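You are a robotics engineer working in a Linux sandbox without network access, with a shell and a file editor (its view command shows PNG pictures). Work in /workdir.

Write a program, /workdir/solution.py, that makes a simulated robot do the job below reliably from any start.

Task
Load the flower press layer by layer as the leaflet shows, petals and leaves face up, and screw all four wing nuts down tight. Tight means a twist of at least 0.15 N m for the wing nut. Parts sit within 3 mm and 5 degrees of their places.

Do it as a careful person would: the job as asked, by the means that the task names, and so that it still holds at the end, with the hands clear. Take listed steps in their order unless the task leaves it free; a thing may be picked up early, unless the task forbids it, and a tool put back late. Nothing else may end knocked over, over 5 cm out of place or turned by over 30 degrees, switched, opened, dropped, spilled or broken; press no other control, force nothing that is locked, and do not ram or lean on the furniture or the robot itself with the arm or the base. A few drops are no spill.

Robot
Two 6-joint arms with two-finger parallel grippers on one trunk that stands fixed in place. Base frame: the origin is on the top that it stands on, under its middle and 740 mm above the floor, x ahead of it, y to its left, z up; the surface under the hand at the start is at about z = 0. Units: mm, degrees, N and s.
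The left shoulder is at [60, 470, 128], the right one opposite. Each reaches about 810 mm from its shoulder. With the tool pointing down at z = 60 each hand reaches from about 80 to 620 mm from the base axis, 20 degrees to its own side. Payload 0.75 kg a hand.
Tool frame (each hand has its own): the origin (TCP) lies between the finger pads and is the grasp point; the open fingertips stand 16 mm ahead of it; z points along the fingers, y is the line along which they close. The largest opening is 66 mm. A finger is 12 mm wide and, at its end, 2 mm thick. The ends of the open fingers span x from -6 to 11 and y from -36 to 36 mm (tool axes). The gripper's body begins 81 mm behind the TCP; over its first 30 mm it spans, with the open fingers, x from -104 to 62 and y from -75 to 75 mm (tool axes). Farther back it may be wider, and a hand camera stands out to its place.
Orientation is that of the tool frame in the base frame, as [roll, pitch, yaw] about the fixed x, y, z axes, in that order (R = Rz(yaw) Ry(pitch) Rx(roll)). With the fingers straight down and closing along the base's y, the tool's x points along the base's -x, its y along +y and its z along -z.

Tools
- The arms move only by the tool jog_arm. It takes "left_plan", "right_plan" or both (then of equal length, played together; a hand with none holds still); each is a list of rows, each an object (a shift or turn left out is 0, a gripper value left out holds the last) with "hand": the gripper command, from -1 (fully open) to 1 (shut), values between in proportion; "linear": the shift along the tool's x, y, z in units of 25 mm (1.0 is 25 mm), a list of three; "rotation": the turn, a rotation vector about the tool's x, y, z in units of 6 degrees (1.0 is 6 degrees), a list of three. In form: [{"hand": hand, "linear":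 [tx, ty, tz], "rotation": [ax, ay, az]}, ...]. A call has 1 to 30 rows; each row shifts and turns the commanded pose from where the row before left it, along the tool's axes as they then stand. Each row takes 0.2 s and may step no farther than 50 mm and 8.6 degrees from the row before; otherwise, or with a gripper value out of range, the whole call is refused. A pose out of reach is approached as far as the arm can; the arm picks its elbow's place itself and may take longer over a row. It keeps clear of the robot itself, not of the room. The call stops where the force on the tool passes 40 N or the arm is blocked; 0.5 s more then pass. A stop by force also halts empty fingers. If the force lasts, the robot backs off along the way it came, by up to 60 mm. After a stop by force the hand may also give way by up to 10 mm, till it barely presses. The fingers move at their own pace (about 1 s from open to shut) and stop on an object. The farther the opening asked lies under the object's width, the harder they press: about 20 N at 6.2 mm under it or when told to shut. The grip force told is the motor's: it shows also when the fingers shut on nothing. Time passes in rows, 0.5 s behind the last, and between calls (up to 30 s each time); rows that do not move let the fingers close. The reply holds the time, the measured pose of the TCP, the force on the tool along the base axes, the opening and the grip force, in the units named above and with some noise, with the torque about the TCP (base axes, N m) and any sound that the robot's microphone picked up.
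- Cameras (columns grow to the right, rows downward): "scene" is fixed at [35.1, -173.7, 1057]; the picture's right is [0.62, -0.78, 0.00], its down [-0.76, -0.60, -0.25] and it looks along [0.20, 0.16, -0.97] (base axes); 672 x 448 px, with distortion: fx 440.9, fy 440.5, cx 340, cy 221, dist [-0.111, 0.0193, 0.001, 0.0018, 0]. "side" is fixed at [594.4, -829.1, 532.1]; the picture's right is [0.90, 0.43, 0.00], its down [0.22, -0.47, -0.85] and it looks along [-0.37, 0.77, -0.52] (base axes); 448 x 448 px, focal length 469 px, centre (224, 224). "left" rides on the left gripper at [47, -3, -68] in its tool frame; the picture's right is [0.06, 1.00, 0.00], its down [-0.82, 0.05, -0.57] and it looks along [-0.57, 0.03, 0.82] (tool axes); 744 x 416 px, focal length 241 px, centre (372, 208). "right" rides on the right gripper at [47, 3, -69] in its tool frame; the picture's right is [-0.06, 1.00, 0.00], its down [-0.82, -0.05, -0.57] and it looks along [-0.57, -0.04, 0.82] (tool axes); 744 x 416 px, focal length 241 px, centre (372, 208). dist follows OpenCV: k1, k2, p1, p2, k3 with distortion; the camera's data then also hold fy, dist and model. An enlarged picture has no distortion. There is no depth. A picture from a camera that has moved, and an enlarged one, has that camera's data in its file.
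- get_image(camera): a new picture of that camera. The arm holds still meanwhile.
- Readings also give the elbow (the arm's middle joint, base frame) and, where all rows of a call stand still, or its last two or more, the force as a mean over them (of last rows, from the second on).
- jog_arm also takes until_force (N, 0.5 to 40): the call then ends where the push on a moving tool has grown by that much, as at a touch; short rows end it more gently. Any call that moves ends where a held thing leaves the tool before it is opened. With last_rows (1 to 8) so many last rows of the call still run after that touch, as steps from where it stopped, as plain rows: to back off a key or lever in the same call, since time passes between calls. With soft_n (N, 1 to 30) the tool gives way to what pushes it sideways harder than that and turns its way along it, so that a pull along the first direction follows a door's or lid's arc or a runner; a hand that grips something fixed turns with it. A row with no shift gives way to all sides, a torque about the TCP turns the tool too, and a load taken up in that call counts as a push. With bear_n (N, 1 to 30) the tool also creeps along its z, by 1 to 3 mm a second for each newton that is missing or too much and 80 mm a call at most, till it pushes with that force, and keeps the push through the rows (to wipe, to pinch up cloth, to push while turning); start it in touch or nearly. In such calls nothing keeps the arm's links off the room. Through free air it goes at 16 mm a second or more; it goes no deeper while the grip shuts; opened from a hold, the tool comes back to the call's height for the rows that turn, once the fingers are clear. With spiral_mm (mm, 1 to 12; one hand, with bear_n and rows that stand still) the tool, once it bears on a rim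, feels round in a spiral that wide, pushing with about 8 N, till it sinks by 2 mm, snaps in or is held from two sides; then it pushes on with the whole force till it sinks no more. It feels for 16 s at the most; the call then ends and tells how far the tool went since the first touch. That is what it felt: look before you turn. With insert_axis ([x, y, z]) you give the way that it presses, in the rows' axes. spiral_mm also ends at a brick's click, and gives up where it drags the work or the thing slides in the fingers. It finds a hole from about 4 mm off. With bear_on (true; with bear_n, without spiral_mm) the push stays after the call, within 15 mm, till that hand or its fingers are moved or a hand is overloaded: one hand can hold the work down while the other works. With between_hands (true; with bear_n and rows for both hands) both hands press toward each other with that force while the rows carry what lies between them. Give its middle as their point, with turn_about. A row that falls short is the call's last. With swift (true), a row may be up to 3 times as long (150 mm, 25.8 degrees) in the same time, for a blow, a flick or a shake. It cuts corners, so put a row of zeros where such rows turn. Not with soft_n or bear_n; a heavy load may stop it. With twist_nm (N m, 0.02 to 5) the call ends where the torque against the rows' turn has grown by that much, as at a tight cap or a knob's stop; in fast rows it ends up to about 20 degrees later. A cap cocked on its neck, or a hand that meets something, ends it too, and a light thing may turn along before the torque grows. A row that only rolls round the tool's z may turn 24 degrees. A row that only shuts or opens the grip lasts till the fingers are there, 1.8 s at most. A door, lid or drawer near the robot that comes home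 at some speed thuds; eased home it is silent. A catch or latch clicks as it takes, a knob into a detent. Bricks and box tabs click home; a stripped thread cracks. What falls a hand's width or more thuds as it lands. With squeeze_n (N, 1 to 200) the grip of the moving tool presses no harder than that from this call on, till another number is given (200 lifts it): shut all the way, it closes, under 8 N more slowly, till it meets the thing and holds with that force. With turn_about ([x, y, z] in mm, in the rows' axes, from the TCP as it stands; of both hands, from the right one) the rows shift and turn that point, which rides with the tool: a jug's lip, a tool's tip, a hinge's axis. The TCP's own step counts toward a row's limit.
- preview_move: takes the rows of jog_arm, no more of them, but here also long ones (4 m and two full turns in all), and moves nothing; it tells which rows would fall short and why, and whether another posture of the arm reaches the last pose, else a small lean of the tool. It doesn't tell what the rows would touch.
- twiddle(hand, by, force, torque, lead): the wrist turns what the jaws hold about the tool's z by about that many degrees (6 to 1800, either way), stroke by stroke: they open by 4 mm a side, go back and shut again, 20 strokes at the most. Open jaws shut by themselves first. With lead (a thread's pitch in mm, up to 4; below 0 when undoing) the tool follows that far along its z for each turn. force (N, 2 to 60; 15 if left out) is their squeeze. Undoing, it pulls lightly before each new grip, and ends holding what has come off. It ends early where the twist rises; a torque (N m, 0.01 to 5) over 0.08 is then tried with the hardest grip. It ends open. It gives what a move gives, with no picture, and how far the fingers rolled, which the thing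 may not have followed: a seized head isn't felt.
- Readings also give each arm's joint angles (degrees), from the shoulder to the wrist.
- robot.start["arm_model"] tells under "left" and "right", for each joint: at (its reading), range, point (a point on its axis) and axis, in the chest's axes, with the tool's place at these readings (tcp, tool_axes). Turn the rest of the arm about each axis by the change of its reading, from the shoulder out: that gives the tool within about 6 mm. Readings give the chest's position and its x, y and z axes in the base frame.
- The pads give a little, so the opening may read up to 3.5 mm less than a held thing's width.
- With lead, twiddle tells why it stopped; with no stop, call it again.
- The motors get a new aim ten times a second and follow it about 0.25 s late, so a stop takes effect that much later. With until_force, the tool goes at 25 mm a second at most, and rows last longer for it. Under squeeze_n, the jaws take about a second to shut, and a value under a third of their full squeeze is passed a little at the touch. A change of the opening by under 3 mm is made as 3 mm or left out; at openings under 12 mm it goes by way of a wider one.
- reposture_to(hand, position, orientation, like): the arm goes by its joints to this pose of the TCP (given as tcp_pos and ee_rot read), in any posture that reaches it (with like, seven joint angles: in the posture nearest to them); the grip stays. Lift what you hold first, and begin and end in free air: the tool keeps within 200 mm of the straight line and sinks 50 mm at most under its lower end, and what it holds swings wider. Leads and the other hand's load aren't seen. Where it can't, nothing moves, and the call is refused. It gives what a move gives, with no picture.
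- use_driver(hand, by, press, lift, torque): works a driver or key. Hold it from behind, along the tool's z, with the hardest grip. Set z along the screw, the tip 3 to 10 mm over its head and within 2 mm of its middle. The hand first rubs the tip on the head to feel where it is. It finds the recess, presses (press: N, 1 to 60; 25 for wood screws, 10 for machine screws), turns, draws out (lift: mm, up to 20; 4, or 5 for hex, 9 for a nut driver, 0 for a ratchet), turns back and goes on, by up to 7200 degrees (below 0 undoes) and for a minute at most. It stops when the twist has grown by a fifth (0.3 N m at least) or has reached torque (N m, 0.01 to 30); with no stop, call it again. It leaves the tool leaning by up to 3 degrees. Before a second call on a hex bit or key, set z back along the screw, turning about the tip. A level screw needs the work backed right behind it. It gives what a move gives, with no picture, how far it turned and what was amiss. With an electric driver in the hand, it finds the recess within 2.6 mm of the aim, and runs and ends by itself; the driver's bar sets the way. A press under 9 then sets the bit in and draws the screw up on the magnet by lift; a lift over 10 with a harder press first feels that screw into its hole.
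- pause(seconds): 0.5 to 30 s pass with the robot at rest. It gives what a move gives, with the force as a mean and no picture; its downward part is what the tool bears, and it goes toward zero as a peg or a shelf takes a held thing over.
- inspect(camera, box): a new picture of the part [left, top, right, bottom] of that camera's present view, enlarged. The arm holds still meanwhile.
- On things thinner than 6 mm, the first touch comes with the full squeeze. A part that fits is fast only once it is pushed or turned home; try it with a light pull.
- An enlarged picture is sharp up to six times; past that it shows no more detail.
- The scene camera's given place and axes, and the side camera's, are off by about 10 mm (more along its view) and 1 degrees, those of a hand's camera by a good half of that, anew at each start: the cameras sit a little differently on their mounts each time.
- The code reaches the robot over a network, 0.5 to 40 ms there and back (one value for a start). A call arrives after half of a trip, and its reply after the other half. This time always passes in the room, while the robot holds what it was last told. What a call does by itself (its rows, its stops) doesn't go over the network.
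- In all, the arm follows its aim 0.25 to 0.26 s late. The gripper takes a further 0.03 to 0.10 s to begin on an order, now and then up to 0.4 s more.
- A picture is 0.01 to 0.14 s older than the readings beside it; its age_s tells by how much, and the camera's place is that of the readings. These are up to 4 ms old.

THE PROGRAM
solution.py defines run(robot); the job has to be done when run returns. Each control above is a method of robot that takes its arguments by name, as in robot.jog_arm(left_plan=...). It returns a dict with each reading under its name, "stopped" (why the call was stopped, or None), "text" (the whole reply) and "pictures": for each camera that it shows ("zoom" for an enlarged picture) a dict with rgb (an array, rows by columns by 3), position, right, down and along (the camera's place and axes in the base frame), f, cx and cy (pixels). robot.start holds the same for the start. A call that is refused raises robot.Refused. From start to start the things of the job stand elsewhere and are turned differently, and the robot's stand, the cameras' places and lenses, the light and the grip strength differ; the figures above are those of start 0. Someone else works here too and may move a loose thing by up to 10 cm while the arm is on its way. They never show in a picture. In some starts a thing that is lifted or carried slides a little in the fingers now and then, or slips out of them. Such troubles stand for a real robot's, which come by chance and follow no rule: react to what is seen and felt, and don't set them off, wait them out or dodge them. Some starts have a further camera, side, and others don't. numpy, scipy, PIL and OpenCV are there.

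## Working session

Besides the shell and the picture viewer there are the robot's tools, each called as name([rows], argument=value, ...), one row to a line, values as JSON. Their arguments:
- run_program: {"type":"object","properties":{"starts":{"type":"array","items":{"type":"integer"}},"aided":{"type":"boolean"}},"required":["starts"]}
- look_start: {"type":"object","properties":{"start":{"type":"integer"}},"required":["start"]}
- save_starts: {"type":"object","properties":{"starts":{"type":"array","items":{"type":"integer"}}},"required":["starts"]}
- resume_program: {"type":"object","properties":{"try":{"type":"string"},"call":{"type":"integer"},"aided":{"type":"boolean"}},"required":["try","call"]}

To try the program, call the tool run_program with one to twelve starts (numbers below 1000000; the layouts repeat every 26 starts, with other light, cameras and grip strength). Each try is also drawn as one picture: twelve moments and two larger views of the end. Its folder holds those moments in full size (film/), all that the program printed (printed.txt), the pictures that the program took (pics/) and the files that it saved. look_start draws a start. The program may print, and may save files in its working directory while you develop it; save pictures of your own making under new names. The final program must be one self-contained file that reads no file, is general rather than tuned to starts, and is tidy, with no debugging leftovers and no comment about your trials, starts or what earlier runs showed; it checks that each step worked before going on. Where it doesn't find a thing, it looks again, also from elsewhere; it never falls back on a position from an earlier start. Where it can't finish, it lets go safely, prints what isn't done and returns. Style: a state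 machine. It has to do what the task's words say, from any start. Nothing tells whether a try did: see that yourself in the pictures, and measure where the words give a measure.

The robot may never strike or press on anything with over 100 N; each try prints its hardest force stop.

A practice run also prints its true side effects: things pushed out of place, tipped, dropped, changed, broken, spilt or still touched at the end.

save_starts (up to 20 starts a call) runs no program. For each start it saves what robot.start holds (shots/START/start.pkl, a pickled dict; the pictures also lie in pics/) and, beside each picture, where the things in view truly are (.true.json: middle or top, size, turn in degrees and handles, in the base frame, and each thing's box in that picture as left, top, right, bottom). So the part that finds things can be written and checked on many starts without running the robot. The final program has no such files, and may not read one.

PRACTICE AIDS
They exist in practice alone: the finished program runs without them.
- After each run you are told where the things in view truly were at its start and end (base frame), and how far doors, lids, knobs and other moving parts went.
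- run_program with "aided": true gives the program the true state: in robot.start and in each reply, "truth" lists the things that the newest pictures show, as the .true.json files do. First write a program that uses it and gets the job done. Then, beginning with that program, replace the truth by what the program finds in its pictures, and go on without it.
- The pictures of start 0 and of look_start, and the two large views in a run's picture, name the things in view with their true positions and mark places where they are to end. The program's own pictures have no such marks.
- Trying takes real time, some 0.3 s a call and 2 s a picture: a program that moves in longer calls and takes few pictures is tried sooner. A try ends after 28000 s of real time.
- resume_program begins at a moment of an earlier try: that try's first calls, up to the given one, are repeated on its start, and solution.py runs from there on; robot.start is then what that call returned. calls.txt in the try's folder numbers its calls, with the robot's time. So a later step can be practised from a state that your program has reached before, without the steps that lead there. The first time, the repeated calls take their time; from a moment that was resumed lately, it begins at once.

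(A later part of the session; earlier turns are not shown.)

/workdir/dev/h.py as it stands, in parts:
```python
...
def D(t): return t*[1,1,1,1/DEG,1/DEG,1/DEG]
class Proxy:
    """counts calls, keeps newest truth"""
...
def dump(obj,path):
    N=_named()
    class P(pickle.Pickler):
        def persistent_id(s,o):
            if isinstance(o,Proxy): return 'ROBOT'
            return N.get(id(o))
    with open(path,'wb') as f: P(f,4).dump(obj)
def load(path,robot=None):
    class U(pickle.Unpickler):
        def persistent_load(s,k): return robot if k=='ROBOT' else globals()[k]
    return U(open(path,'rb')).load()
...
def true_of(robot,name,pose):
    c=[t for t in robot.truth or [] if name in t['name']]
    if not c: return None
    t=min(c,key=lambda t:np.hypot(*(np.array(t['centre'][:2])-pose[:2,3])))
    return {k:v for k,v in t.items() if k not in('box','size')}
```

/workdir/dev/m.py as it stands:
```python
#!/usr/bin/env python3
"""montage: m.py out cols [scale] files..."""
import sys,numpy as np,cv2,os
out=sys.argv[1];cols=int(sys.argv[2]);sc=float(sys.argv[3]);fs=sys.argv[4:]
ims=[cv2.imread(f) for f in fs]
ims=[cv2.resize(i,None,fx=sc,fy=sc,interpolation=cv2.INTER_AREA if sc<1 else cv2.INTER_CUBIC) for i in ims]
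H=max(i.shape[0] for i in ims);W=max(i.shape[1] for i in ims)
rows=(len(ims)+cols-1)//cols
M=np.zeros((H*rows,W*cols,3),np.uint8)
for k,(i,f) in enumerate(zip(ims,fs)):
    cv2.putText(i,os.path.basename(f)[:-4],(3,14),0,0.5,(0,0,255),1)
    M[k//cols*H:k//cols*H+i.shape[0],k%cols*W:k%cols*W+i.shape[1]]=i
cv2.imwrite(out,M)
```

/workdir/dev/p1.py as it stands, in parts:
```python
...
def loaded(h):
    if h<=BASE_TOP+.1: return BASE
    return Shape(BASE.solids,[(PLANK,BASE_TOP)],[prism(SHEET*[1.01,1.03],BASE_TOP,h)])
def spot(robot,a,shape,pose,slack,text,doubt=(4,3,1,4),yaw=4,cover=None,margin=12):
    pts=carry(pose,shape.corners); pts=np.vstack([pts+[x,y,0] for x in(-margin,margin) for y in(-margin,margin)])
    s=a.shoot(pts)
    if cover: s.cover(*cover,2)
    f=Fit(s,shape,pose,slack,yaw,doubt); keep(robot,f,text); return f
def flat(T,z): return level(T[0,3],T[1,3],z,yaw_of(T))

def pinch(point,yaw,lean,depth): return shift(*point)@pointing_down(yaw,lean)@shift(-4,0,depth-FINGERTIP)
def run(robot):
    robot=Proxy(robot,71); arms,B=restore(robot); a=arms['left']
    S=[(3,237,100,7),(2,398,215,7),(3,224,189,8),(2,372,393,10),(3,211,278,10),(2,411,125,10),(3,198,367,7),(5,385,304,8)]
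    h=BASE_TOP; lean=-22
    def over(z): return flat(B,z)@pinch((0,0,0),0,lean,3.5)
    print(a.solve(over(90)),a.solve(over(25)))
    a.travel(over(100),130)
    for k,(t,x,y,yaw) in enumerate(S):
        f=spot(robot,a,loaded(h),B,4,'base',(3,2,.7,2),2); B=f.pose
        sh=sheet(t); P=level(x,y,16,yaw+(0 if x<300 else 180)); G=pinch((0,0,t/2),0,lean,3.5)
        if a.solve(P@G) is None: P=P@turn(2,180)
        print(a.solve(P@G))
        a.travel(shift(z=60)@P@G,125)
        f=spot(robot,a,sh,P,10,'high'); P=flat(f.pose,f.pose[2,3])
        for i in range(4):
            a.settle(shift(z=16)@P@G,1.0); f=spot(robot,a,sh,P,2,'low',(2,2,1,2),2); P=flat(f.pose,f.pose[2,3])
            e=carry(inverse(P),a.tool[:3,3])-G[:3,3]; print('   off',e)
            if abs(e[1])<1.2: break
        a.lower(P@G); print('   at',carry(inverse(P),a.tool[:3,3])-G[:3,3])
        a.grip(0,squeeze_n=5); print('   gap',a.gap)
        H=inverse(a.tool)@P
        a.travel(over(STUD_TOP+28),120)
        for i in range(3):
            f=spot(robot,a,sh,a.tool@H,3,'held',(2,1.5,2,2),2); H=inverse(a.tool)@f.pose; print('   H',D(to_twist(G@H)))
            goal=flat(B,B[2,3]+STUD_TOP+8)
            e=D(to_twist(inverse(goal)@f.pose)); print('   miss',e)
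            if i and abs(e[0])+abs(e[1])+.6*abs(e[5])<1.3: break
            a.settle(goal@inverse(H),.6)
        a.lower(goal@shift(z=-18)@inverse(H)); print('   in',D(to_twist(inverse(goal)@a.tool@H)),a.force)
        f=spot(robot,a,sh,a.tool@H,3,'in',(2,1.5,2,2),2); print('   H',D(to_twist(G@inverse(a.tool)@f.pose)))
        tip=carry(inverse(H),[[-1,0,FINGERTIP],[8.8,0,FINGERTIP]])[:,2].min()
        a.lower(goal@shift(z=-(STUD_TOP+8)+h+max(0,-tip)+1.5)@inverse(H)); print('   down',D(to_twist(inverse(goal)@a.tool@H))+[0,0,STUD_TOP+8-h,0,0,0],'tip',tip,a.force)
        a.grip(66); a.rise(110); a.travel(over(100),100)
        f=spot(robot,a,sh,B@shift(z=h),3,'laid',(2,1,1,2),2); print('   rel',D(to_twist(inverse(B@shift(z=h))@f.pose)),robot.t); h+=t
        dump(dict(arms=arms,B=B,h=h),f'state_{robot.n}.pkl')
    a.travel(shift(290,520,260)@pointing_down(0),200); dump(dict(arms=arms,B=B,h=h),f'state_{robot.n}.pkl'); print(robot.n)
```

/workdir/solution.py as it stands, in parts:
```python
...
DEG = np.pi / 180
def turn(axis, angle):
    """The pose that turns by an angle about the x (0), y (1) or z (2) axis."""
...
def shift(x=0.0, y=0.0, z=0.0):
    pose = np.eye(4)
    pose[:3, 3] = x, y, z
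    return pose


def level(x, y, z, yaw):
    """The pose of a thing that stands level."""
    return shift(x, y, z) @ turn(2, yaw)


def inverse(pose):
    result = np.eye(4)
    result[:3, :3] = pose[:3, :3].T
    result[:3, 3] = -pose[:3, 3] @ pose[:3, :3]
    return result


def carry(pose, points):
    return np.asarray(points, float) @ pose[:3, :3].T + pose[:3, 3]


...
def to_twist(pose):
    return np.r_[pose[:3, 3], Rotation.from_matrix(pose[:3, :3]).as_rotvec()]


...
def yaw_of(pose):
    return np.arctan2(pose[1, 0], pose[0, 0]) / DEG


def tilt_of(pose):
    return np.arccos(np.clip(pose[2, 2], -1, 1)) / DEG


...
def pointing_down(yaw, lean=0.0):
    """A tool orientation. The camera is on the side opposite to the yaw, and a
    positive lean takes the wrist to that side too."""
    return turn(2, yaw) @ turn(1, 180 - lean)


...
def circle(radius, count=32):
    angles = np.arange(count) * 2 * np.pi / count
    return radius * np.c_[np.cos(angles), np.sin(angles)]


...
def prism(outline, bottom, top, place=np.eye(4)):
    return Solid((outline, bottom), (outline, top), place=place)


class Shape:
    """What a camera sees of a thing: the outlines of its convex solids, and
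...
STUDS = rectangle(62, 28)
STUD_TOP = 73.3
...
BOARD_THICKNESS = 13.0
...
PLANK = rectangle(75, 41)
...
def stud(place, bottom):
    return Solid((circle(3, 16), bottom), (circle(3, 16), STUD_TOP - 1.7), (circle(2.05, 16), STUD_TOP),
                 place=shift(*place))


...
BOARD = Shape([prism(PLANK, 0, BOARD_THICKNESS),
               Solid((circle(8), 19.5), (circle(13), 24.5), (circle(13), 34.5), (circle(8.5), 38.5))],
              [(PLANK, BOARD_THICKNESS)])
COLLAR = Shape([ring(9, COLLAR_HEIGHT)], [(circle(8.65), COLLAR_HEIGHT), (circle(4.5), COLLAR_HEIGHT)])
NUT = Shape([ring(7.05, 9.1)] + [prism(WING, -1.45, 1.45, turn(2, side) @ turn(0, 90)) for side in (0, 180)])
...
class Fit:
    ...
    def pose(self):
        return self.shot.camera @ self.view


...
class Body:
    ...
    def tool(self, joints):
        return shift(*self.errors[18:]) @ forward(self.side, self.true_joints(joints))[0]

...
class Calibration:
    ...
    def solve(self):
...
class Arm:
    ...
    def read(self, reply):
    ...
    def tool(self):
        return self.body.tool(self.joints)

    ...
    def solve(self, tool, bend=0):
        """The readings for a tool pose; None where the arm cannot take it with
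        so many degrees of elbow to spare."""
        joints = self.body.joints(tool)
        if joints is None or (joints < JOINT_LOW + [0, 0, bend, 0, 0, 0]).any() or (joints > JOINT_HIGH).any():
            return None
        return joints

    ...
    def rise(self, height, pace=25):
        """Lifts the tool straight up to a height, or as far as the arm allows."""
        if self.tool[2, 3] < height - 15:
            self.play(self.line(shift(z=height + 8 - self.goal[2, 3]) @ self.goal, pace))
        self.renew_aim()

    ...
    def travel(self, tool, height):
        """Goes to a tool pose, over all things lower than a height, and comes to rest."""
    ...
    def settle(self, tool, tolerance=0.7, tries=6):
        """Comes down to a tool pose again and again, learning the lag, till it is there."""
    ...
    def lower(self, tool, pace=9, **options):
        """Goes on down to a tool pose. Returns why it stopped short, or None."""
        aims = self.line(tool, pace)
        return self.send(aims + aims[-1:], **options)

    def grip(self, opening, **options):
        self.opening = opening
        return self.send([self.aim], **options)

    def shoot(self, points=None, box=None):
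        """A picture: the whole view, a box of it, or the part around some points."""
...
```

```bash
cd /workdir; head -150 runs/018_start9/printed.txt | cut -c1-110; O=runs/018_start9/ov; ls $O | tr '\n' ' '; python3 dev/m.py v/a.png 3 0.6 $O/0242_low.jpg $O/0248_held.jpg $O/0255_held.jpg $O/0262_in.jpg $O/0267_laid.jpg $O/0268_base.jpg $O/0290_held.jpg $O/0292_in.jpg $O/0297_laid.jpg
```

```text
[ 63.58  27.21  78.31  13.09  52.27 141.85] [ 63.58  31.81  83.69  15.07  42.58 138.71]
  [78] base s=0.98 n=492 (273.6 -38.9 -0.4 y87.0 t0.2)
[54.94 26.57 94.52 20.35 67.38 50.01]
  [81] high s=0.98 n=460 (230.1 102.9 16.2 y7.3 t0.3)
  [86] low s=0.94 n=437 (229.9 102.8 16.0 y7.2 t0.1)
   off [ 0.48 -0.42 15.98]
   at [ 0.02 -0.24  0.42]
   gap 59.5
  [92] held s=0.99 n=379 (274.5 -37.1 100.7 y87.2 t0.2)
   H [ 0.36 -0.05  0.2   0.02  0.14 -0.11]
   miss [ 1.84 -0.84 19.79 -0.03  0.15  0.21]
  [97] held s=0.98 n=382 (273.2 -38.4 80.7 y87.4 t0.2)
   H [ 0.34 -0.06  0.21  0.02  0.13 -0.12]
   miss [ 0.52  0.41 -0.2  -0.09  0.12  0.43]
   in [ -0.57   1.06 -18.18   0.15  -0.08  -0.21] [ 1.7 -2.1  2.9]
  [99] in s=0.98 n=381 (272.1 -39.3 62.6 y86.8 t0.2)
   H [ 0.3  -0.08  0.21  0.05  0.13 -0.13]
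   down [ 0.43  1.03  5.    0.14 -0.21 -0.4 ] tip -3.8236836439058877 [-0.6  2.2  4.5]
  [104] laid s=0.96 n=466 (272.0 -38.7 22.2 y87.0 t0.3)
   rel [ 0.16  1.57  0.4  -0.28 -0.05  0.01] 200.8
  [105] base s=0.98 n=465 (273.7 -39.1 -0.1 y87.0 t0.2)
[  46.89   15.    113.94  -27.48   37.18 -109.76]
  [110] high s=1.00 n=446 (389.1 218.9 16.0 y-172.7 t0.1)
  [113] low s=1.00 n=436 (389.2 218.7 16.0 y-172.7 t0.2)
   off [ 0.63  0.42 16.08]
   at [0.12 0.2  0.06]
   gap 59.5
  [120] held s=1.00 n=381 (274.3 -39.6 103.2 y87.3 t0.4)
   H [-1.99 -0.04  1.03  0.18  0.48  0.23]
   miss [-0.48 -0.62 21.93 -0.17  0.31  0.3 ]
  [123] held s=0.99 n=384 (273.6 -39.2 81.5 y87.2 t0.3)
   H [-1.98 -0.04  1.1   0.1   0.46  0.24]
   miss [-0.1   0.08  0.26 -0.16 -0.28  0.17]
   in [ -0.83   1.01 -17.51   0.06   0.16   0.04] [ 0.3 -1.4  3.8]
  [125] in s=0.99 n=384 (272.3 -40.1 63.4 y87.1 t0.2)
   H [-1.97 -0.07  1.14  0.1   0.52  0.25]
   down [-0.56  1.08  6.56  0.13  0.12  0.01] tip -5.177152915813458 [ 0.7 -1.4  4.2]
  [130] laid s=0.99 n=469 (272.6 -39.4 25.7 y87.2 t0.3)
   rel [-0.29  1.1   0.58  0.29  0.24  0.17] 251.9
  [131] base s=0.97 n=421 (273.6 -39.1 -0.1 y87.0 t0.1)
[ 48.36  14.5  114.61  19.99  61.41  42.41]
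  [135] high s=1.00 n=450 (215.9 192.1 16.1 y8.8 t0.2)
  [138] low s=1.00 n=438 (215.6 191.8 16.3 y8.7 t0.2)
   off [ 0.22 -0.   16.12]
   at [-0.65  0.81  0.24]
   gap 59.7
  [144] held s=0.99 n=378 (274.3 -36.2 103.2 y87.3 t0.6)
   H [ 1.05 -0.07  1.44 -0.24  0.43  0.06]
   miss [ 2.9  -0.54 21.91 -0.45  0.36  0.22]
  [149] held s=0.98 n=381 (272.9 -38.7 81.5 y87.2 t0.1)
   H [ 1.09 -0.09  1.48 -0.11  0.46  0.06]
   miss [ 0.3   0.68  0.28 -0.04  0.05  0.13]
   in [ -0.64   0.1  -17.16  -0.     0.03   0.15] [ 1.1 -1.9  3.7]
  [151] in s=0.98 n=381 (273.1 -39.2 63.9 y87.2 t0.3)
   H [ 1.12 -0.11  1.45  0.07  0.49  0.06]
   down [-0.6   0.28  5.51  0.07  0.09  0.01] tip -5.080753538263416 [ 0.3 -2.2  3.1]
  [156] laid s=0.98 n=479 (273.3 -39.8 27.1 y87.1 t0.3)
   rel [-0.66  0.29 -0.06  0.23  0.15  0.07] 290.8
  [157] base s=0.98 n=406 (273.7 -39.0 -0.1 y87.0 t0.2)
[  22.72   -3.5   140.13  -26.34   23.27 -128.44]
  [162] high s=1.00 n=439 (360.9 396.7 16.1 y-169.7 t0.1)
  [164] low s=1.00 n=437 (360.9 396.8 15.8 y-169.8 t0.2)
   off [ 0.99 -0.01 18.97]
   at [1.31 0.57 0.18]
   gap 59.7
  [171] held s=1.00 n=380 (274.2 -39.2 102.7 y87.4 t0.4)
   H [-1.92  0.01  0.73  0.01  0.47  0.17]
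   miss [-0.13 -0.55 21.54 -0.35  0.27  0.45]
  [175] held s=0.99 n=386 (272.8 -38.9 80.9 y86.8 t0.2)
   H [-1.91 -0.04  0.8   0.05  0.49  0.17]
   miss [ 0.04  0.89 -0.28  0.02 -0.16 -0.21]
   in [ -1.11   0.4  -17.98   0.1    0.29   0.24] [ 0.5 -2.1  2.8]
  [177] in s=0.99 n=384 (272.7 -39.8 63.0 y87.3 t0.4)
   H [-1.95 -0.07  0.84  0.19  0.51  0.18]
   down [-0.87  0.53  8.08  0.16  0.34  0.11] tip -4.874987012854051 [ 0.8 -2.   3. ]
  [182] laid s=1.00 n=475 (273.1 -39.5 30.5 y87.2 t0.5)
   rel [-0.47  0.64  0.4   0.4   0.15  0.2 ] 341.5
  [183] base s=0.99 n=408 (273.7 -39.0 -0.1 y87.0 t0.2)
[ 38.22   3.65 130.71  18.27  58.44  34.09]
  [187] high s=0.99 n=429 (202.0 281.2 16.4 y10.3 t0.3)
  [190] low s=0.99 n=435 (201.7 280.9 16.2 y10.2 t0.3)
   off [ 0.1   0.16 17.24]
   at [-0.47 -0.05 -2.52]
   gap 59.9
  [196] held s=0.99 n=377 (275.0 -38.5 105.6 y87.3 t0.7)
   H [ 0.54 -0.06  3.11 -0.17  0.26 -0.18]
   miss [ 0.57 -1.23 24.42 -0.67  0.33  0.28]
  [200] held s=0.99 n=379 (273.0 -38.6 81.5 y86.8 t0.1)
   H [ 0.56 -0.08  3.1  -0.12  0.24 -0.2 ]
   miss [ 0.31  0.69  0.32 -0.11 -0.08 -0.21]
   in [ -0.42   0.74 -18.96   0.12   0.13  -0.13] [ 1.8 -2.1  4.1]
  [202] in s=0.98 n=380 (272.6 -39.4 62.0 y87.0 t0.2)
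   H [ 0.51 -0.08  3.13 -0.09  0.24 -0.2 ]
   down [-0.7   1.05  7.87  0.16  0.26  0.06] tip -6.708701082179003 [ 0.4 -0.9  4.1]
  [207] laid s=1.00 n=473 (272.5 -39.6 31.9 y87.3 t0.3)
   rel [-0.64  1.23 -0.18  0.23  0.21  0.26] 377.8
  [208] base s=0.99 n=391 (273.6 -38.9 -0.3 y87.0 t0.2)
[  53.93   27.47   93.07  -25.21   48.35 -104.7 ]
  [213] high s=1.00 n=450 (403.5 129.8 16.3 y-169.7 t0.1)
  [215] low s=1.00 n=437 (403.3 129.8 16.3 y-169.7 t0.1)
   off [ 0.14  1.09 18.28]
   at [ 1.16  0.19 -1.15]
   gap 59.5
  [222] held s=0.99 n=384 (272.8 -40.2 103.7 y87.0 t1.5)
   H [-1.55 -0.01  1.31  0.52 -1.47 -0.08]
   miss [-1.41  0.8  22.67  0.16 -1.46 -0.02]
  [227] held s=0.99 n=377 (272.9 -39.2 81.7 y87.1 t0.3)
   H [-1.66  0.    1.38  0.46 -1.5  -0.06]
   miss [-0.33  0.76  0.73  0.07  0.3   0.11]
   in [  0.14   0.53 -18.23   0.03  -0.01  -0.05] [ 1.2 -2.4  4.6]
  [229] in s=1.00 n=380 (273.0 -38.4 62.6 y87.0 t0.1)
   H [-1.62 -0.05  1.41  0.48 -1.43 -0.05]
   down [-0.58  0.03  6.22  0.07  0.03  0.03] tip -5.62826002682147 [ 0.1 -2.3  4.5]
  [234] laid s=1.00 n=474 (273.4 -39.1 35.2 y87.1 t0.3)
   rel [-0.14  0.33  0.34  0.18  0.1   0.05] 431.7
  [235] base s=0.98 n=380 (273.2 -38.9 -0.3 y87.0 t0.2)
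[ 23.87  -4.94 141.7   12.26  59.33  20.23]
  [239] high s=0.99 n=426 (187.9 369.9 16.5 y7.3 t0.4)
  [242] low s=1.00 n=435 (187.3 369.8 16.4 y7.2 t0.3)
   off [ 0.6  -0.69 16.52]
   at [-0.7   0.13 -0.  ]
   gap 59.5
  [248] held s=0.34 n=375 (276.8 -40.1 101.0 y84.6 t1.1)
   H [-2.   -3.12  0.1   0.08 -0.85 -2.56]
   miss [-0.96 -3.66 20.08 -0.18 -1.05 -2.36]
  [255] held s=0.37 n=387 (272.9 -36.5 80.0 y85.4 t2.1)
   H [ 1.62 -3.61  0.58  0.53 -2.98 -3.98]
   miss [ 2.44  0.44 -0.91  0.41 -2.06 -1.57]
  [259] held s=0.36 n=331 (272.2 -40.1 80.2 y86.5 t1.0)
   H [ 0.1  -3.43  0.41  0.82 -3.79 -4.34]
   miss [-1.19  0.93 -0.79  0.46 -0.89 -0.47]
   in [ -0.42   0.58 -16.9   -0.03   0.09   0.1 ] [ 1.8 -1.7  4.3]
  [262] in s=0.42 n=334 (269.8 -37.9 63.7 y85.7 t0.2)
   H [ 1.31 -0.89  0.68  1.14 -3.95 -5.7 ]
   down [-3.41  0.05 14.26 -0.08  0.93  0.11] tip -4.274667294457725 [-1.   1.3  7.7]
  [267] laid s=0.44 n=473 (272.0 -38.7 37.2 y89.2 t0.0)
   rel [ 0.31  1.27  0.35 -0.09  0.2   2.22] 486.3
  [268] base s=0.72 n=385 (273.6 -38.8 -0.2 y87.0 t0.2)
[  37.12    4.68  129.03  -28.57   29.89 -115.68]
  [273] high s=1.00 n=443 (375.3 307.8 15.1 y-171.3 t0.3)
  [278] low s=1.00 n=437 (375.1 307.6 15.0 y-171.4 t0.4)
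   off [ 1.45 -0.16 16.01]
   at [-0.   -0.19  0.52]
   gap 59.5
  [285] held s=0.99 n=377 (274.5 -38.6 100.1 y87.8 t1.5)
   H [-0.24  0.04  0.43 -0.48  1.14  0.19]
   miss [ 0.22 -0.9  18.96 -0.91  1.14  0.77]
  [290] held s=1.00 n=382 (273.7 -39.4 81.6 y87.3 t0.3)
   H [-0.31  0.06  0.43 -0.55  1.    0.16]
   miss [-0.56 -0.07  0.48 -0.16 -0.22  0.29]
0078_base.jpg 0081_high.jpg 0086_low.jpg 0092_held.jpg 0097_held.jpg 0099_in.jpg 0104_laid.jpg 0105_base.jpg 0110_high.jpg 0113_low.jpg 0120_held.jpg 0123_held.jpg 0125_in.jpg 0130_laid.jpg 0131_base.jpg 0135_high.jpg 0138_low.jpg 0144_held.jpg 0149_held.jpg 0151_in.jpg 0156_laid.jpg 0157_base.jpg 0162_high.jpg 0164_low.jpg 0171_held.jpg 0175_held.jpg 0177_in.jpg 0182_laid.jpg 0183_base.jpg 0187_high.jpg 0190_low.jpg 0196_held.jpg 0200_held.jpg 0202_in.jpg 0207_laid.jpg 0208_base.jpg 0213_high.jpg 0215_low.jpg 0222_held.jpg 0227_held.jpg 0229_in.jpg 0234_laid.jpg 0235_base.jpg 0239_high.jpg 0242_low.jpg 0248_held.jpg 0255_held.jpg 0259_held.jpg 0262_in.jpg 0267_laid.jpg 0268_base.jpg 0273_high.jpg 0278_low.jpg 0285_held.jpg 0290_held.jpg 0292_in.jpg 0297_laid.jpg 
```

View /workdir/v/a.png

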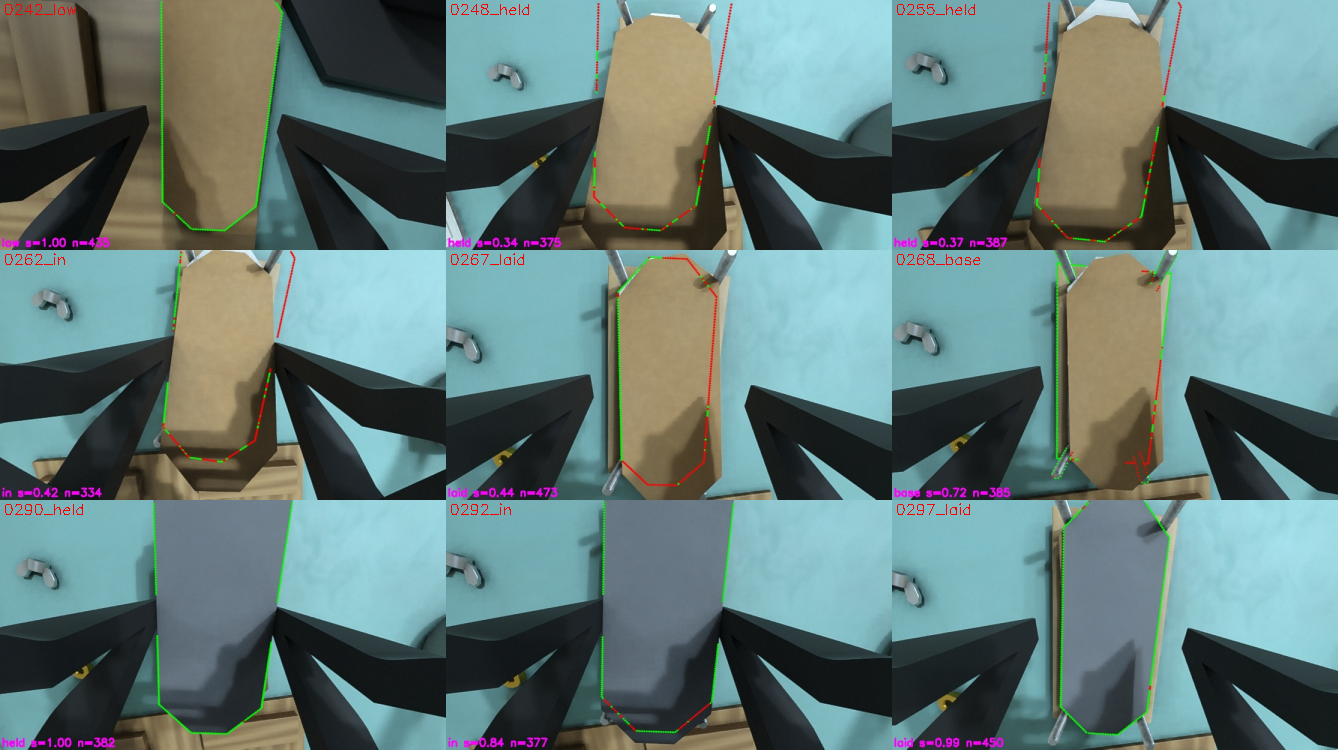

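```bash
cd /workdir; python3 - <<'E'
s=open('dev/p1.py').read()
s=s[:s.index('def run')]
open('dev/p0.py','w').write(s)
open('dev/p2.py','w').write('''
def run(robot):
    robot=Proxy(robot,300); st=load('/workdir/runs/018_start9/state_300.pkl',robot); arms,B,h=st['arms'],st['B'],st['h']; a=arms['right']
    lean=-12; G=pinch((0,0,27),90,lean,7)
    for k in (0,180):
        print(k,a.solve(flat(B,81)@turn(2,k)@G))
    B=min((B@turn(2,k) for k in(0,180) if a.solve(flat(B,81)@turn(2,k)@G) is not None),key=lambda B:a.solve(flat(B,81)@G)[1])
    a.travel(flat(B,95)@G,140)
    f=spot(robot,a,loaded(h),B,6,'base',(3,2,.7,2),2); B=f.pose
    f=spot(robot,a,loaded(h),B,2,'base',(3,2,.7,2),2); B=f.pose
    P=level(456,-251,0,-74)
    P=min((P@turn(2,k) for k in(0,180) if a.solve(P@turn(2,k)@G) is not None),key=lambda P:(P@G)[0,0]*-1); print(a.solve(P@G))
    a.travel(shift(z=70)@P@G,125)
    f=spot(robot,a,BOARD,P,10,'high'); P=flat(f.pose,f.pose[2,3])
    for i in range(4):
        a.settle(shift(z=24)@P@G,1.0); f=spot(robot,a,BOARD,P,2,'low',(2,2,1,2),2); P=flat(f.pose,f.pose[2,3])
        e=carry(inverse(P),a.tool[:3,3])-G[:3,3]; print('   off',e)
        if np.hypot(*e[:2])<1.2: break
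    a.lower(P@G); print('   at',carry(inverse(P),a.tool[:3,3])-G[:3,3])
    a.grip(0,squeeze_n=200); print('   gap',a.gap)
    H=inverse(a.tool)@P
    a.travel(flat(B,STUD_TOP+28)@G,135)
    for i in range(4):
        f=spot(robot,a,BOARD,a.tool@H,3,'held',(2,1.5,2,2),2); H=inverse(a.tool)@f.pose; print('   H',D(to_twist(G@H)))
        goal=flat(B,B[2,3]+STUD_TOP+7)
        e=D(to_twist(inverse(goal)@f.pose)); print('   miss',e)
        if i and np.hypot(e[0],e[1])+1.2*abs(e[5])<.8: break
        a.settle(goal@inverse(H),.5)
    a.lower(goal@shift(z=-17)@inverse(H),4); print('   in',D(to_twist(inverse(goal)@a.tool@H)),a.force)
    f=spot(robot,a,BOARD,a.tool@H,3,'in',(2,1.5,2,2),2); print('   H',D(to_twist(G@inverse(a.tool)@f.pose)))
    a.lower(goal@shift(z=-(STUD_TOP+7)+h-2)@inverse(H),5); print('   down',D(to_twist(inverse(goal)@a.tool@H))+[0,0,STUD_TOP+7-h,0,0,0],a.force)
    a.grip(50); a.rise(130)
    f=spot(robot,a,BOARD,B@shift(z=h),3,'laid',(2,2,1,2),2); print('   rel',D(to_twist(inverse(B@shift(z=h))@f.pose)),robot.t,true_of(robot,'top',f.pose))
    dump(dict(arms=arms,B=B,h=h),f'state_{robot.n}.pkl')
    TOP=h+BOARD_THICKNESS
    for (x,y),su in zip([(96,-283),(418,23),(269,-362),(485,-392)],STUDS):
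        S=carry(B,[*su,0]); best=None
        yaw=np.degrees(np.arctan2(y+470,x-60))
        G=pinch((0,0,4.5),0,0 if np.hypot(x-60,y+470)<540 else 18,3); P=level(x,y,0,yaw)
        if x<120: P=level(x,y,0,180)
        a.grip(40); print(a.solve(P@G))
        a.travel(shift(z=60)@P@G,125)
        f=spot(robot,a,COLLAR,P,14,'high',(4,2,.5,.1),0,margin=25); P=level(*f.pose[:2,3],0,yaw_of(P))
        for i in range(4):
            a.settle(shift(z=18)@P@G,1.0); f=spot(robot,a,COLLAR,P,3,'low',(2,2,.5,.1),0); P=level(*f.pose[:3,3],yaw_of(P))
            e=carry(inverse(P),a.tool[:3,3])-G[:3,3]; print('   off',e)
            if np.hypot(*e[:2])<1.2: break
        a.lower(P@G); print('   at',carry(inverse(P),a.tool[:3,3])-G[:3,3],a.force)
        a.grip(0,squeeze_n=12); print('   gap',a.gap)
        H=inverse(a.tool)@P
        yaw=np.degrees(np.arctan2(S[1]+470,S[0]-60))
        a.travel(level(*S[:2],STUD_TOP+35,yaw)@G,125)
        f=spot(robot,a,COLLAR,a.tool@H,3,'held',(2,2,3,.1),0); H=inverse(a.tool)@f.pose; print('   H',D(to_twist(G@H)))
        ST=Shape([stud((0,0),TOP)],[(circle(4),TOP)])
        f=spot(robot,a,ST,level(*S,0),4,'stud',(2,1,.2,.1),0,cover=(COLLAR,a.tool@H),margin=20); print('   stud',f.pose[:3,3]-S); S=f.pose[:3,3]
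        goal=level(*S[:2],S[2]+STUD_TOP+7,yaw)
        a.settle(goal@inverse(H),.7); print('   miss',D(to_twist(inverse(goal)@a.tool@H)))
        a.shoot(box=[272,104,472,216])
        a.lower(goal@shift(z=TOP+2-STUD_TOP-7)@inverse(H),5); print('   down',D(to_twist(inverse(goal)@a.tool@H))+[0,0,STUD_TOP+7-TOP,0,0,0],a.force)
        a.grip(34); a.rise(110)
        f=spot(robot,a,Shape(COLLAR.solids,COLLAR.rims,[prism(circle(3.2),0,STUD_TOP-TOP)]),level(*S[:2],S[2]+TOP,0),3,'laid',(2,2,.5,.1),0); print('   rel',f.pose[:3,3]-S,robot.t,true_of(robot,'collar',f.pose))
        dump(dict(arms=arms,B=B,h=h),f'state_{robot.n}.pkl')
    a.travel(shift(250,-300,160)@pointing_down(0),140); dump(dict(arms=arms,B=B,h=h),f'state_{robot.n}.pkl'); print(robot.n)
''')
E
cat src/[a-e]_*.py dev/h.py dev/p0.py dev/p2.py > solution.py
```

```text
(no output)
```

resume_program(try="018_start9", call=300, aided=true)

```text
start 9: the program crashed; ended at 568 s after 6 calls; force stops 0; side effects: none; picture: runs/019_start9/film.png
truly, at the start (base frame, mm): press base middle [279.0, -42.0, 37.0], turned 86.0 degrees; press card middle [237.0, 100.0, 18.0], turned 7.0 degrees; blotter middle [398.0, 215.0, 17.0], turned 7.0 degrees; press card middle [224.0, 189.0, 18.0], turned 8.0 degrees; blotter middle [372.0, 393.0, 17.0], turned 10.0 degrees; press card middle [211.0, 278.0, 18.0], turned 10.0 degrees; blotter middle [411.0, 125.0, 17.0], turned 10.0 degrees; press card middle [198.0, 367.0, 18.0], turned 7.0 degrees; press pad middle [385.0, 304.0, 19.0], turned 8.0 degrees; top board middle [456.0, -251.0, 19.0], turned -74.0 degrees; collar middle [96.0, -283.0, 5.0], turned 150.0 degrees; collar middle [418.0, 23.0, 5.0], turned -57.0 degrees; collar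 middle [269.0, -362.0, 5.0], turned -107.0 degrees; collar middle [485.0, -392.0, 5.0], turned 99.0 degrees; wing nut middle [438.0, -73.0, 7.0], turned 159.0 degrees; wing nut middle [339.0, -213.0, 7.0], turned -79.0 degrees
truly, at the end (base frame, mm): press base middle [279.0, -42.0, 37.0], turned 86.0 degrees; press card middle [277.0, -42.0, 23.0], turned 86.0 degrees; blotter middle [277.0, -43.0, 26.0], turned -93.0 degrees; press card middle [278.0, -43.0, 28.0], turned 87.0 degrees; blotter middle [278.0, -43.0, 31.0], turned -93.0 degrees; press card middle [277.0, -43.0, 33.0], turned 87.0 degrees; blotter middle [280.0, -44.0, 35.0], turned -94.0 degrees; press card middle [277.0, -44.0, 38.0], turned 89.0 degrees; press pad middle [279.0, -43.0, 42.0], turned -93.0 degrees; top board middle [456.0, -251.0, 19.0], turned -74.0 degrees; collar middle [96.0, -283.0, 5.0], turned 150.0 degrees; collar middle [418.0, 23.0, 5.0], turned -57.0 degrees; collar middle [269.0, -362.0, 5.0], turned -107.0 degrees; collar middle [485.0, -392.0, 5.0], turned 99.0 degrees; wing nut middle [438.0, -73.0, 7.0], turned 159.0 degrees; wing nut middle [339.0, -213.0, 7.0], turned -79.0 degrees
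0 [  69.71   23.9    79.2   -15.8    74.44 -107.84]
180 [59.41 31.66 66.41  6.66 88.66 57.8 ]
  [305] base s=0.94 n=310 (272.9 -38.9 -0.3 y87.0 t0.1)
  [306] base s=0.97 n=310 (272.9 -38.8 -0.3 y87.0 t0.2)
[  31.3    19.6   102.95   -8.11   46.84 -165.66]
Traceback (most recent call last):
  File "solution.py", line 743, in run
    a.travel(shift(z=70)@P@G,125)
    ~~~~~~~~^^^^^^^^^^^^^^^^^^^^^
  File "solution.py", line 617, in travel
    joints = self.need(tool)
  File "solution.py", line 544, in need
    raise Trouble(f"the {self.side} arm cannot reach {np.rint(tool[:3, 3])}")
<run_path>.Trouble: the right arm cannot reach [ 450. -253.  105.]
```

```bash
cd /workdir; python3 - <<'E'
s=open('dev/p2.py').read()
s=s.replace("key=lambda P:(P@G)[0,0]*-1)","key=lambda P:abs(a.solve(P@G)[5]))")
open('dev/p2.py','w').write(s)
E
cat src/[a-e]_*.py dev/h.py dev/p0.py dev/p2.py > solution.py; grep -n "key=lambda" dev/p2.py
```

```text
7:    B=min((B@turn(2,k) for k in(0,180) if a.solve(flat(B,81)@turn(2,k)@G) is not None),key=lambda B:a.solve(flat(B,81)@G)[1])
12:    P=min((P@turn(2,k) for k in(0,180) if a.solve(P@turn(2,k)@G) is not None),key=lambda P:abs(a.solve(P@G)[5])); print(a.solve(P@G))
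```

resume_program(try="018_start9", call=300, aided=true)

```text
start 9: the program crashed; ended at 682 s after 71 calls; force stops 0; side effects: none; picture: runs/020_start9/film.png
truly, at the start (base frame, mm): press base middle [279.0, -42.0, 37.0], turned 86.0 degrees; press card middle [237.0, 100.0, 18.0], turned 7.0 degrees; blotter middle [398.0, 215.0, 17.0], turned 7.0 degrees; press card middle [224.0, 189.0, 18.0], turned 8.0 degrees; blotter middle [372.0, 393.0, 17.0], turned 10.0 degrees; press card middle [211.0, 278.0, 18.0], turned 10.0 degrees; blotter middle [411.0, 125.0, 17.0], turned 10.0 degrees; press card middle [198.0, 367.0, 18.0], turned 7.0 degrees; press pad middle [385.0, 304.0, 19.0], turned 8.0 degrees; top board middle [456.0, -251.0, 19.0], turned -74.0 degrees; collar middle [96.0, -283.0, 5.0], turned 150.0 degrees; collar middle [418.0, 23.0, 5.0], turned -57.0 degrees; collar middle [269.0, -362.0, 5.0], turned -107.0 degrees; collar middle [485.0, -392.0, 5.0], turned 99.0 degrees; wing nut middle [438.0, -73.0, 7.0], turned 159.0 degrees; wing nut middle [339.0, -213.0, 7.0], turned -79.0 degrees
truly, at the end (base frame, mm): press base middle [279.0, -43.0, 37.0], turned 86.0 degrees; press card middle [277.0, -42.0, 23.0], turned 86.0 degrees; press card middle [278.0, -43.0, 28.0], turned 87.0 degrees; blotter middle [278.0, -43.0, 31.0], turned -93.0 degrees; blotter middle [279.0, -44.0, 35.0], turned -94.0 degrees; press card middle [277.0, -44.0, 38.0], turned 89.0 degrees; press pad middle [278.0, -43.0, 42.0], turned -94.0 degrees; top board middle [278.0, -44.0, 63.0], turned 86.0 degrees; collar middle [311.0, 18.0, 61.0], turned 55.0 degrees; collar middle [418.0, 23.0, 5.0], turned -57.0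 degrees; collar middle [269.0, -362.0, 5.0], turned -107.0 degrees; collar middle [485.0, -392.0, 5.0], turned 99.0 degrees; wing nut middle [438.0, -73.0, 7.0], turned 159.0 degrees; wing nut middle [339.0, -213.0, 7.0], turned -79.0 degrees; wing nut middle [229.0, -280.0, 7.0], turned -54.0 degrees; wing nut middle [49.0, -300.0, 7.0], turned -100.0 degrees
0.91 -0.44 -0.76  2.61]
   miss [ 2.13  5.01 10.06  0.28  0.64  2.65]
  [322] held s=0.67 n=463 (270.5 -39.7 79.6 y86.7 t0.2)
   H [ 4.38  0.97  0.63 -0.29 -0.66  2.63]
   miss [-1.02  2.44 -0.38  0.04  0.24 -0.3 ]
  [326] held s=0.66 n=463 (270.1 -39.6 80.8 y87.1 t0.2)
   H [ 4.58  1.16  1.17 -0.16 -0.96  2.69]
   miss [-0.95  2.94  0.88  0.17 -0.15  0.16]
  [329] held s=0.67 n=461 (270.6 -39.3 79.6 y86.9 t0.5)
   H [ 4.69  1.23  0.84  0.13 -0.84  2.77]
   miss [-0.56  2.37 -0.33  0.43  0.33 -0.1 ]
   in [  3.96  -1.71 -12.04  -0.48  -0.83  -0.06] [2.6 7.2 4.7]
  [335] in s=0.71 n=460 (271.6 -36.1 67.8 y86.9 t1.1)
   H [ 4.37  1.85  0.86  1.61 -0.52  2.85]
   down [ 3.53 -1.34  3.63 -0.33 -0.63  0.  ] [2.1 5.1 6.8]
  [339] laid s=0.97 n=547 (272.4 -40.1 43.0 y87.0 t0.3)
   rel [-1.49  0.6  -1.82  0.29 -0.22 -0.01] 628.1 {'name': 'top board', 'centre': [278.0, -44.0, 63.0], 'yaw': 86.0, 'tilt': 0, 'foot_top_z': [44.0, 82.0]}
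[  81.    -13.76  149.94   -3.9    44.78 -102.59]
  [343] high s=0.88 n=200 (91.8 -281.3 0.4 y180.0 t0.1)
  [346] low s=0.98 n=342 (91.8 -281.4 0.9 y180.0 t0.2)
   off [ 2.71  0.13 17.04]
  [349] low s=0.97 n=341 (91.9 -281.1 0.8 y180.0 t0.2)
   off [ 2.5   0.88 18.18]
  [352] low s=0.98 n=341 (91.8 -281.0 0.9 y-180.0 t0.2)
   off [ 2.29 -0.01 18.22]
  [355] low s=0.98 n=342 (91.9 -281.3 1.0 y180.0 t0.3)
   off [ 2.27  0.55 18.24]
   at [-0.23 -0.05 -1.25] [0.3 1.8 5. ]
   gap 17.5
  [361] held s=0.99 n=201 (302.3 20.2 107.3 y63.5 t1.0)
   H [-2.43 -0.2   1.51 -0.52  0.32 -0.03]
  [362] stud s=0.69 n=59 (304.2 19.6 -0.7 y-0.0 t0.0)
   stud [-0.1  -1.98 -0.1 ]
   miss [ 0.42 -0.58  0.28 -0.05 -0.3  -0.13]
   down [ 1.09 -1.49  7.51  0.04 -0.32  0.  ] [ 3.7  6.1 10.7]
Traceback (most recent call last):
  File "solution.py", line 791, in run
    f=spot(robot,a,Shape(COLLAR.solids,COLLAR.rims,[prism(circle(3.2),0,STUD_TOP-TOP)]),level(*S[:2],S[2]+TOP,0),3,'laid',(2,2,.5,.1),0); print('   rel',f.pose[:3,3]-S,robot.t,true_of(robot,'collar',f.pose))
                   ~~~~~^^^^^^^^^^^^^^^^^^^^^^^^^^^^^^^^^^^^^^^^^^^^^^^^^^^^^^^^^^^^^^^
  File "solution.py", line 132, in __init__
    self.rims = [at_height(*rim) for rim in rims]
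                 ~~~~~~~~~^^^^^^
TypeError: at_height() takes 2 positional arguments but 32 were given
```

```bash
cd /workdir; head -24 runs/020_start9/printed.txt | cut -c1-110; O=runs/020_start9/ov; ls $O | tr '\n' ' '; python3 dev/m.py v/a.png 3 0.6 $(ls $O/*.jpg | sed -n '2,7p;10,12p') $O/0355_low.jpg $O/0361_held.jpg $O/0362_stud.jpg
```

```text
0 [  69.71   23.9    79.2   -15.8    74.44 -107.84]
180 [59.41 31.66 66.41  6.66 88.66 57.8 ]
  [305] base s=0.96 n=311 (273.0 -38.9 -0.2 y87.0 t0.2)
  [306] base s=0.95 n=311 (273.0 -38.8 -0.4 y87.0 t0.2)
[28.55 35.31 76.11 -1.4  81.29  8.28]
  [310] high s=0.98 n=587 (454.6 -245.3 -0.4 y-73.8 t0.4)
  [312] low s=0.96 n=558 (454.5 -245.5 -0.5 y-73.8 t0.3)
   off [ 0.02  0.17 25.41]
   at [-0.65  0.04  1.23]
   gap 24.9
  [319] held s=0.63 n=463 (268.1 -36.4 90.0 y89.6 t0.7)
   H [ 4.47  0.98  0.91 -0.44 -0.76  2.61]
   miss [ 2.13  5.01 10.06  0.28  0.64  2.65]
  [322] held s=0.67 n=463 (270.5 -39.7 79.6 y86.7 t0.2)
   H [ 4.38  0.97  0.63 -0.29 -0.66  2.63]
   miss [-1.02  2.44 -0.38  0.04  0.24 -0.3 ]
  [326] held s=0.66 n=463 (270.1 -39.6 80.8 y87.1 t0.2)
   H [ 4.58  1.16  1.17 -0.16 -0.96  2.69]
   miss [-0.95  2.94  0.88  0.17 -0.15  0.16]
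  [329] held s=0.67 n=461 (270.6 -39.3 79.6 y86.9 t0.5)
   H [ 4.69  1.23  0.84  0.13 -0.84  2.77]
   miss [-0.56  2.37 -0.33  0.43  0.33 -0.1 ]
   in [  3.96  -1.71 -12.04  -0.48  -0.83  -0.06] [2.6 7.2 4.7]
  [335] in s=0.71 n=460 (271.6 -36.1 67.8 y86.9 t1.1)
0305_base.jpg 0306_base.jpg 0310_high.jpg 0312_low.jpg 0319_held.jpg 0322_held.jpg 0326_held.jpg 0329_held.jpg 0335_in.jpg 0339_laid.jpg 0343_high.jpg 0346_low.jpg 0349_low.jpg 0352_low.jpg 0355_low.jpg 0361_held.jpg 0362_stud.jpg 
```

View /workdir/v/a.png

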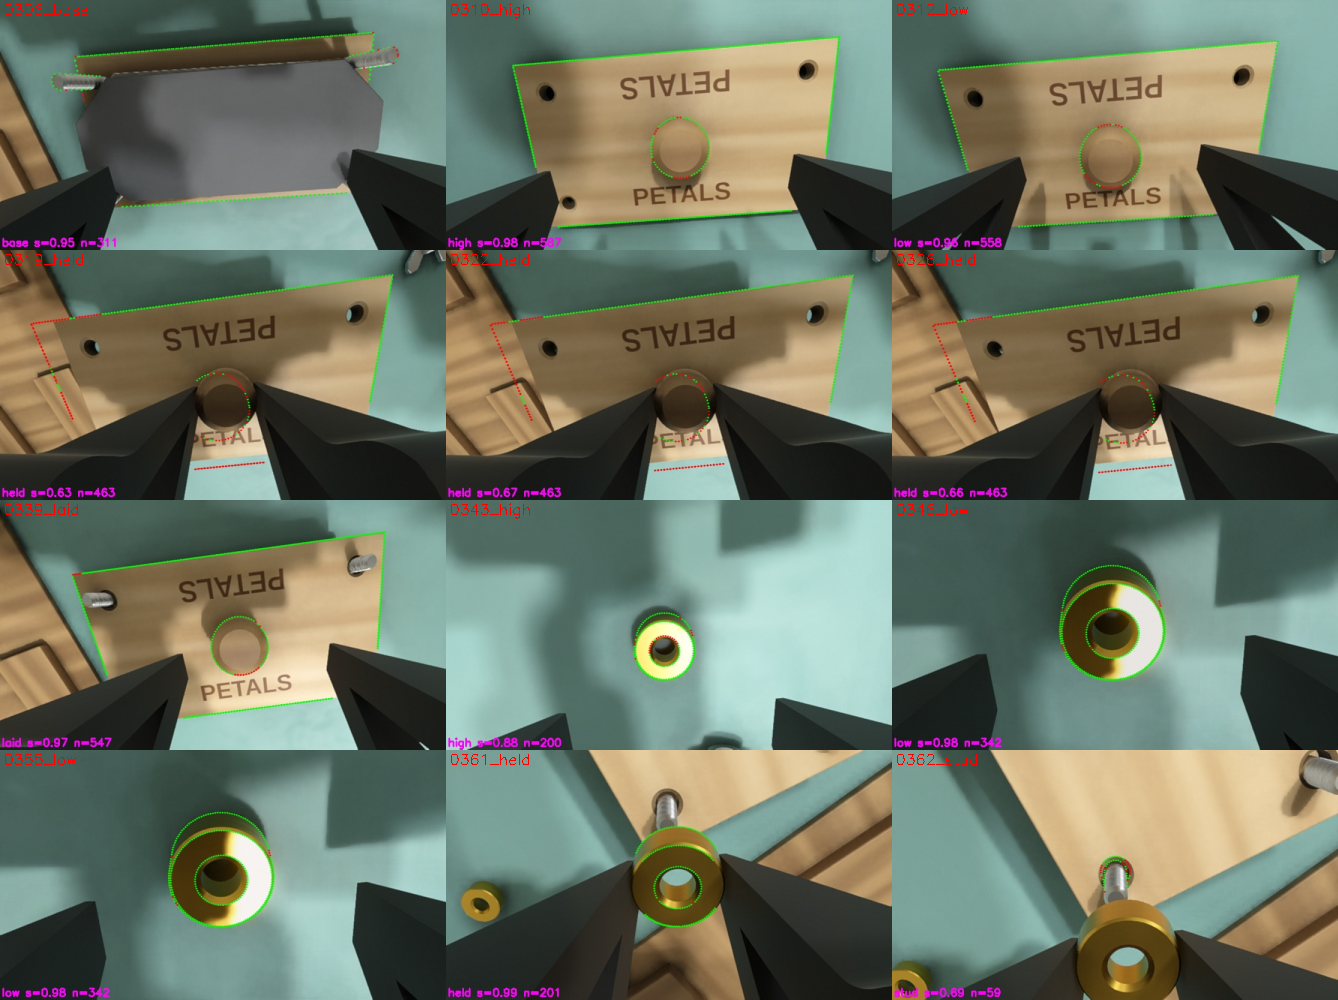

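```bash
cd /workdir; cat > dev/p3.py <<'E'
def lying(x,y,heading): return level(x,y,7.05,heading)@turn(2,90)@turn(0,90)
def heading_of(T): return np.degrees(np.arctan2(T[1,2],T[0,2]))
def press(h):
    TOP=h+12.5
    return Shape([prism(PLANK,h,TOP)]+[stud(p,TOP) for p in STUDS],[(PLANK,TOP)])
def run(robot):
    robot=Proxy(robot,339); st=load('/workdir/runs/020_start9/state_339.pkl',robot); arms,B,h=st['arms'],st['B'],st['h']-1; a=arms['right']
    TOP=h+12.5
    for (x,y),su in zip([(96,-283),(418,23),(269,-362),(485,-392)],STUDS):
        S=carry(B,[*su,0]); best=None
        yaw=np.degrees(np.arctan2(y+470,x-60))
        G=pinch((0,0,4.5),0,0 if np.hypot(x-60,y+470)<540 else 20,3); P=level(x,y,0,yaw)
        if x<120: P=level(x,y,0,180)
        a.grip(40); print(a.solve(P@G))
        a.travel(shift(z=60)@P@G,125)
        f=spot(robot,a,COLLAR,P,14,'high',(4,2,.5,.1),0,margin=25); P=level(*f.pose[:2,3],0,yaw_of(P))
        for i in range(2):
            a.settle(shift(z=18)@P@G,1.0); print('   settled',a.tool[:3,3]-(P@G)[:3,3],a.joints,a.lag); f=spot(robot,a,COLLAR,P,3,'low',(2,2,.5,.1),0); print('   shot',a.tool[:3,3]-(P@G)[:3,3],a.joints); P=level(*f.pose[:3,3],yaw_of(P))
            e=carry(inverse(P),a.tool[:3,3])-G[:3,3]; print('   off',e)
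            if np.hypot(*e[:2])<1.2: break
        a.lower(P@G); print('   at',carry(inverse(P),a.tool[:3,3])-G[:3,3],a.force)
        a.grip(0,squeeze_n=12); print('   gap',a.gap)
        H=inverse(a.tool)@P
        yaw=np.degrees(np.arctan2(S[1]+470,S[0]-60))
        a.travel(level(*S[:2],STUD_TOP+35,yaw)@G,125)
        f=spot(robot,a,COLLAR,a.tool@H,3,'held',(2,2,3,.1),0); H=inverse(a.tool)@f.pose; print('   H',D(to_twist(G@H)))
        f=spot(robot,a,press(h),B,3,'press',(2,1,.3,1),1,cover=(COLLAR,a.tool@H),margin=20); print('   stud',carry(f.pose,[*su,STUD_TOP])-S); S=carry(f.pose,[*su,STUD_TOP])-[0,0,STUD_TOP]
        goal=level(*S[:2],S[2]+STUD_TOP+7,yaw)
        a.settle(goal@inverse(H),.7); print('   miss',D(to_twist(inverse(goal)@a.tool@H)))
        a.shoot(box=[272,104,472,216])
        a.lower(goal@shift(z=TOP+4-STUD_TOP-7)@inverse(H),5); print('   down',D(to_twist(inverse(goal)@a.tool@H))+[0,0,STUD_TOP+7-TOP,0,0,0],a.force)
        a.grip(34); a.rise(110)
        f=spot(robot,a,COLLAR,level(*S[:2],S[2]+TOP,0),3,'laid',(2,2,.5,.1),0); print('   rel',f.pose[:3,3]-S,robot.t,true_of(robot,'collar',f.pose))
        dump(dict(arms=arms,B=B,h=h),f'state_{robot.n}.pkl')
    # nut
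    hd=-144; N=lying(229-9.5*np.cos(hd*DEG),-280-9.5*np.sin(hd*DEG),hd)
    def G(N,lean): return pinch(carry(N,[0,0,13.5]),heading_of(N),lean,3.5)
    a.grip(52); print(a.solve(G(N,-30)))
    a.travel(shift(z=60)@G(N,-30),125)
    f=spot(robot,a,NUT,N,12,'nut_high',(4,2,3,5),8,margin=25); N=f.pose
    a.settle(shift(z=20)@G(N,-30),1); f=spot(robot,a,NUT,N,3,'nut_low',(2,2,3,3),3); N=f.pose
    a.settle(shift(z=20)@G(N,-30),1)
    a.lower(G(N,-30)); print('   at',a.tool[:3,3]-G(N,-30)[:3,3],a.force); a.grip(0,squeeze_n=12); print('   gap',a.gap)
    H=inverse(a.tool)@N; a.rise(100)
    f=spot(robot,a,NUT,a.tool@H,3,'nut_held',(2,2,5,3),3); H=inverse(a.tool)@f.pose
    dump(dict(arms=arms,B=B,h=h,H=H),f'state_{robot.n}.pkl')
    T=pinch((300,-330,20),25,40,3.5); low=carry(T@H,NUT.corners)[:,2].min(); T=shift(z=1-low)@T; print(tilt_of(T@H),a.solve(T))
    a.travel(shift(z=40)@T,100); a.settle(shift(z=15)@T,2); a.lower(T); print('   at',a.tool[:3,3]-T[:3,3],a.force); U=flat(a.tool@H,0)
    a.shoot(); a.grip(52); a.shoot(); a.rise(90)
    a.travel(pinch((*U[:2,3],60),25,-10,3),90)
    f=spot(robot,a,NUT,U,8,'nut_up',(4,2,.5,8),12,margin=20); print(true_of(robot,'nut',f.pose))
    dump(dict(arms=arms,B=B,h=h,U=f.pose),f'state_{robot.n}.pkl'); a.grip(52); dump(dict(arms=arms,B=B,h=h,U=f.pose),f'state_{robot.n}.pkl'); print(robot.n)
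E
cat src/[a-e]_*.py dev/h.py dev/p0.py dev/p3.py > solution.py; sed -n '339p' runs/020_start9/calls.txt; head -3 runs/020_start9/calls.txt
```

```text
339 628.1 s inspect
1 0.1 s get_image
2 0.1 s get_image
3 0.8 s reposture_to
```

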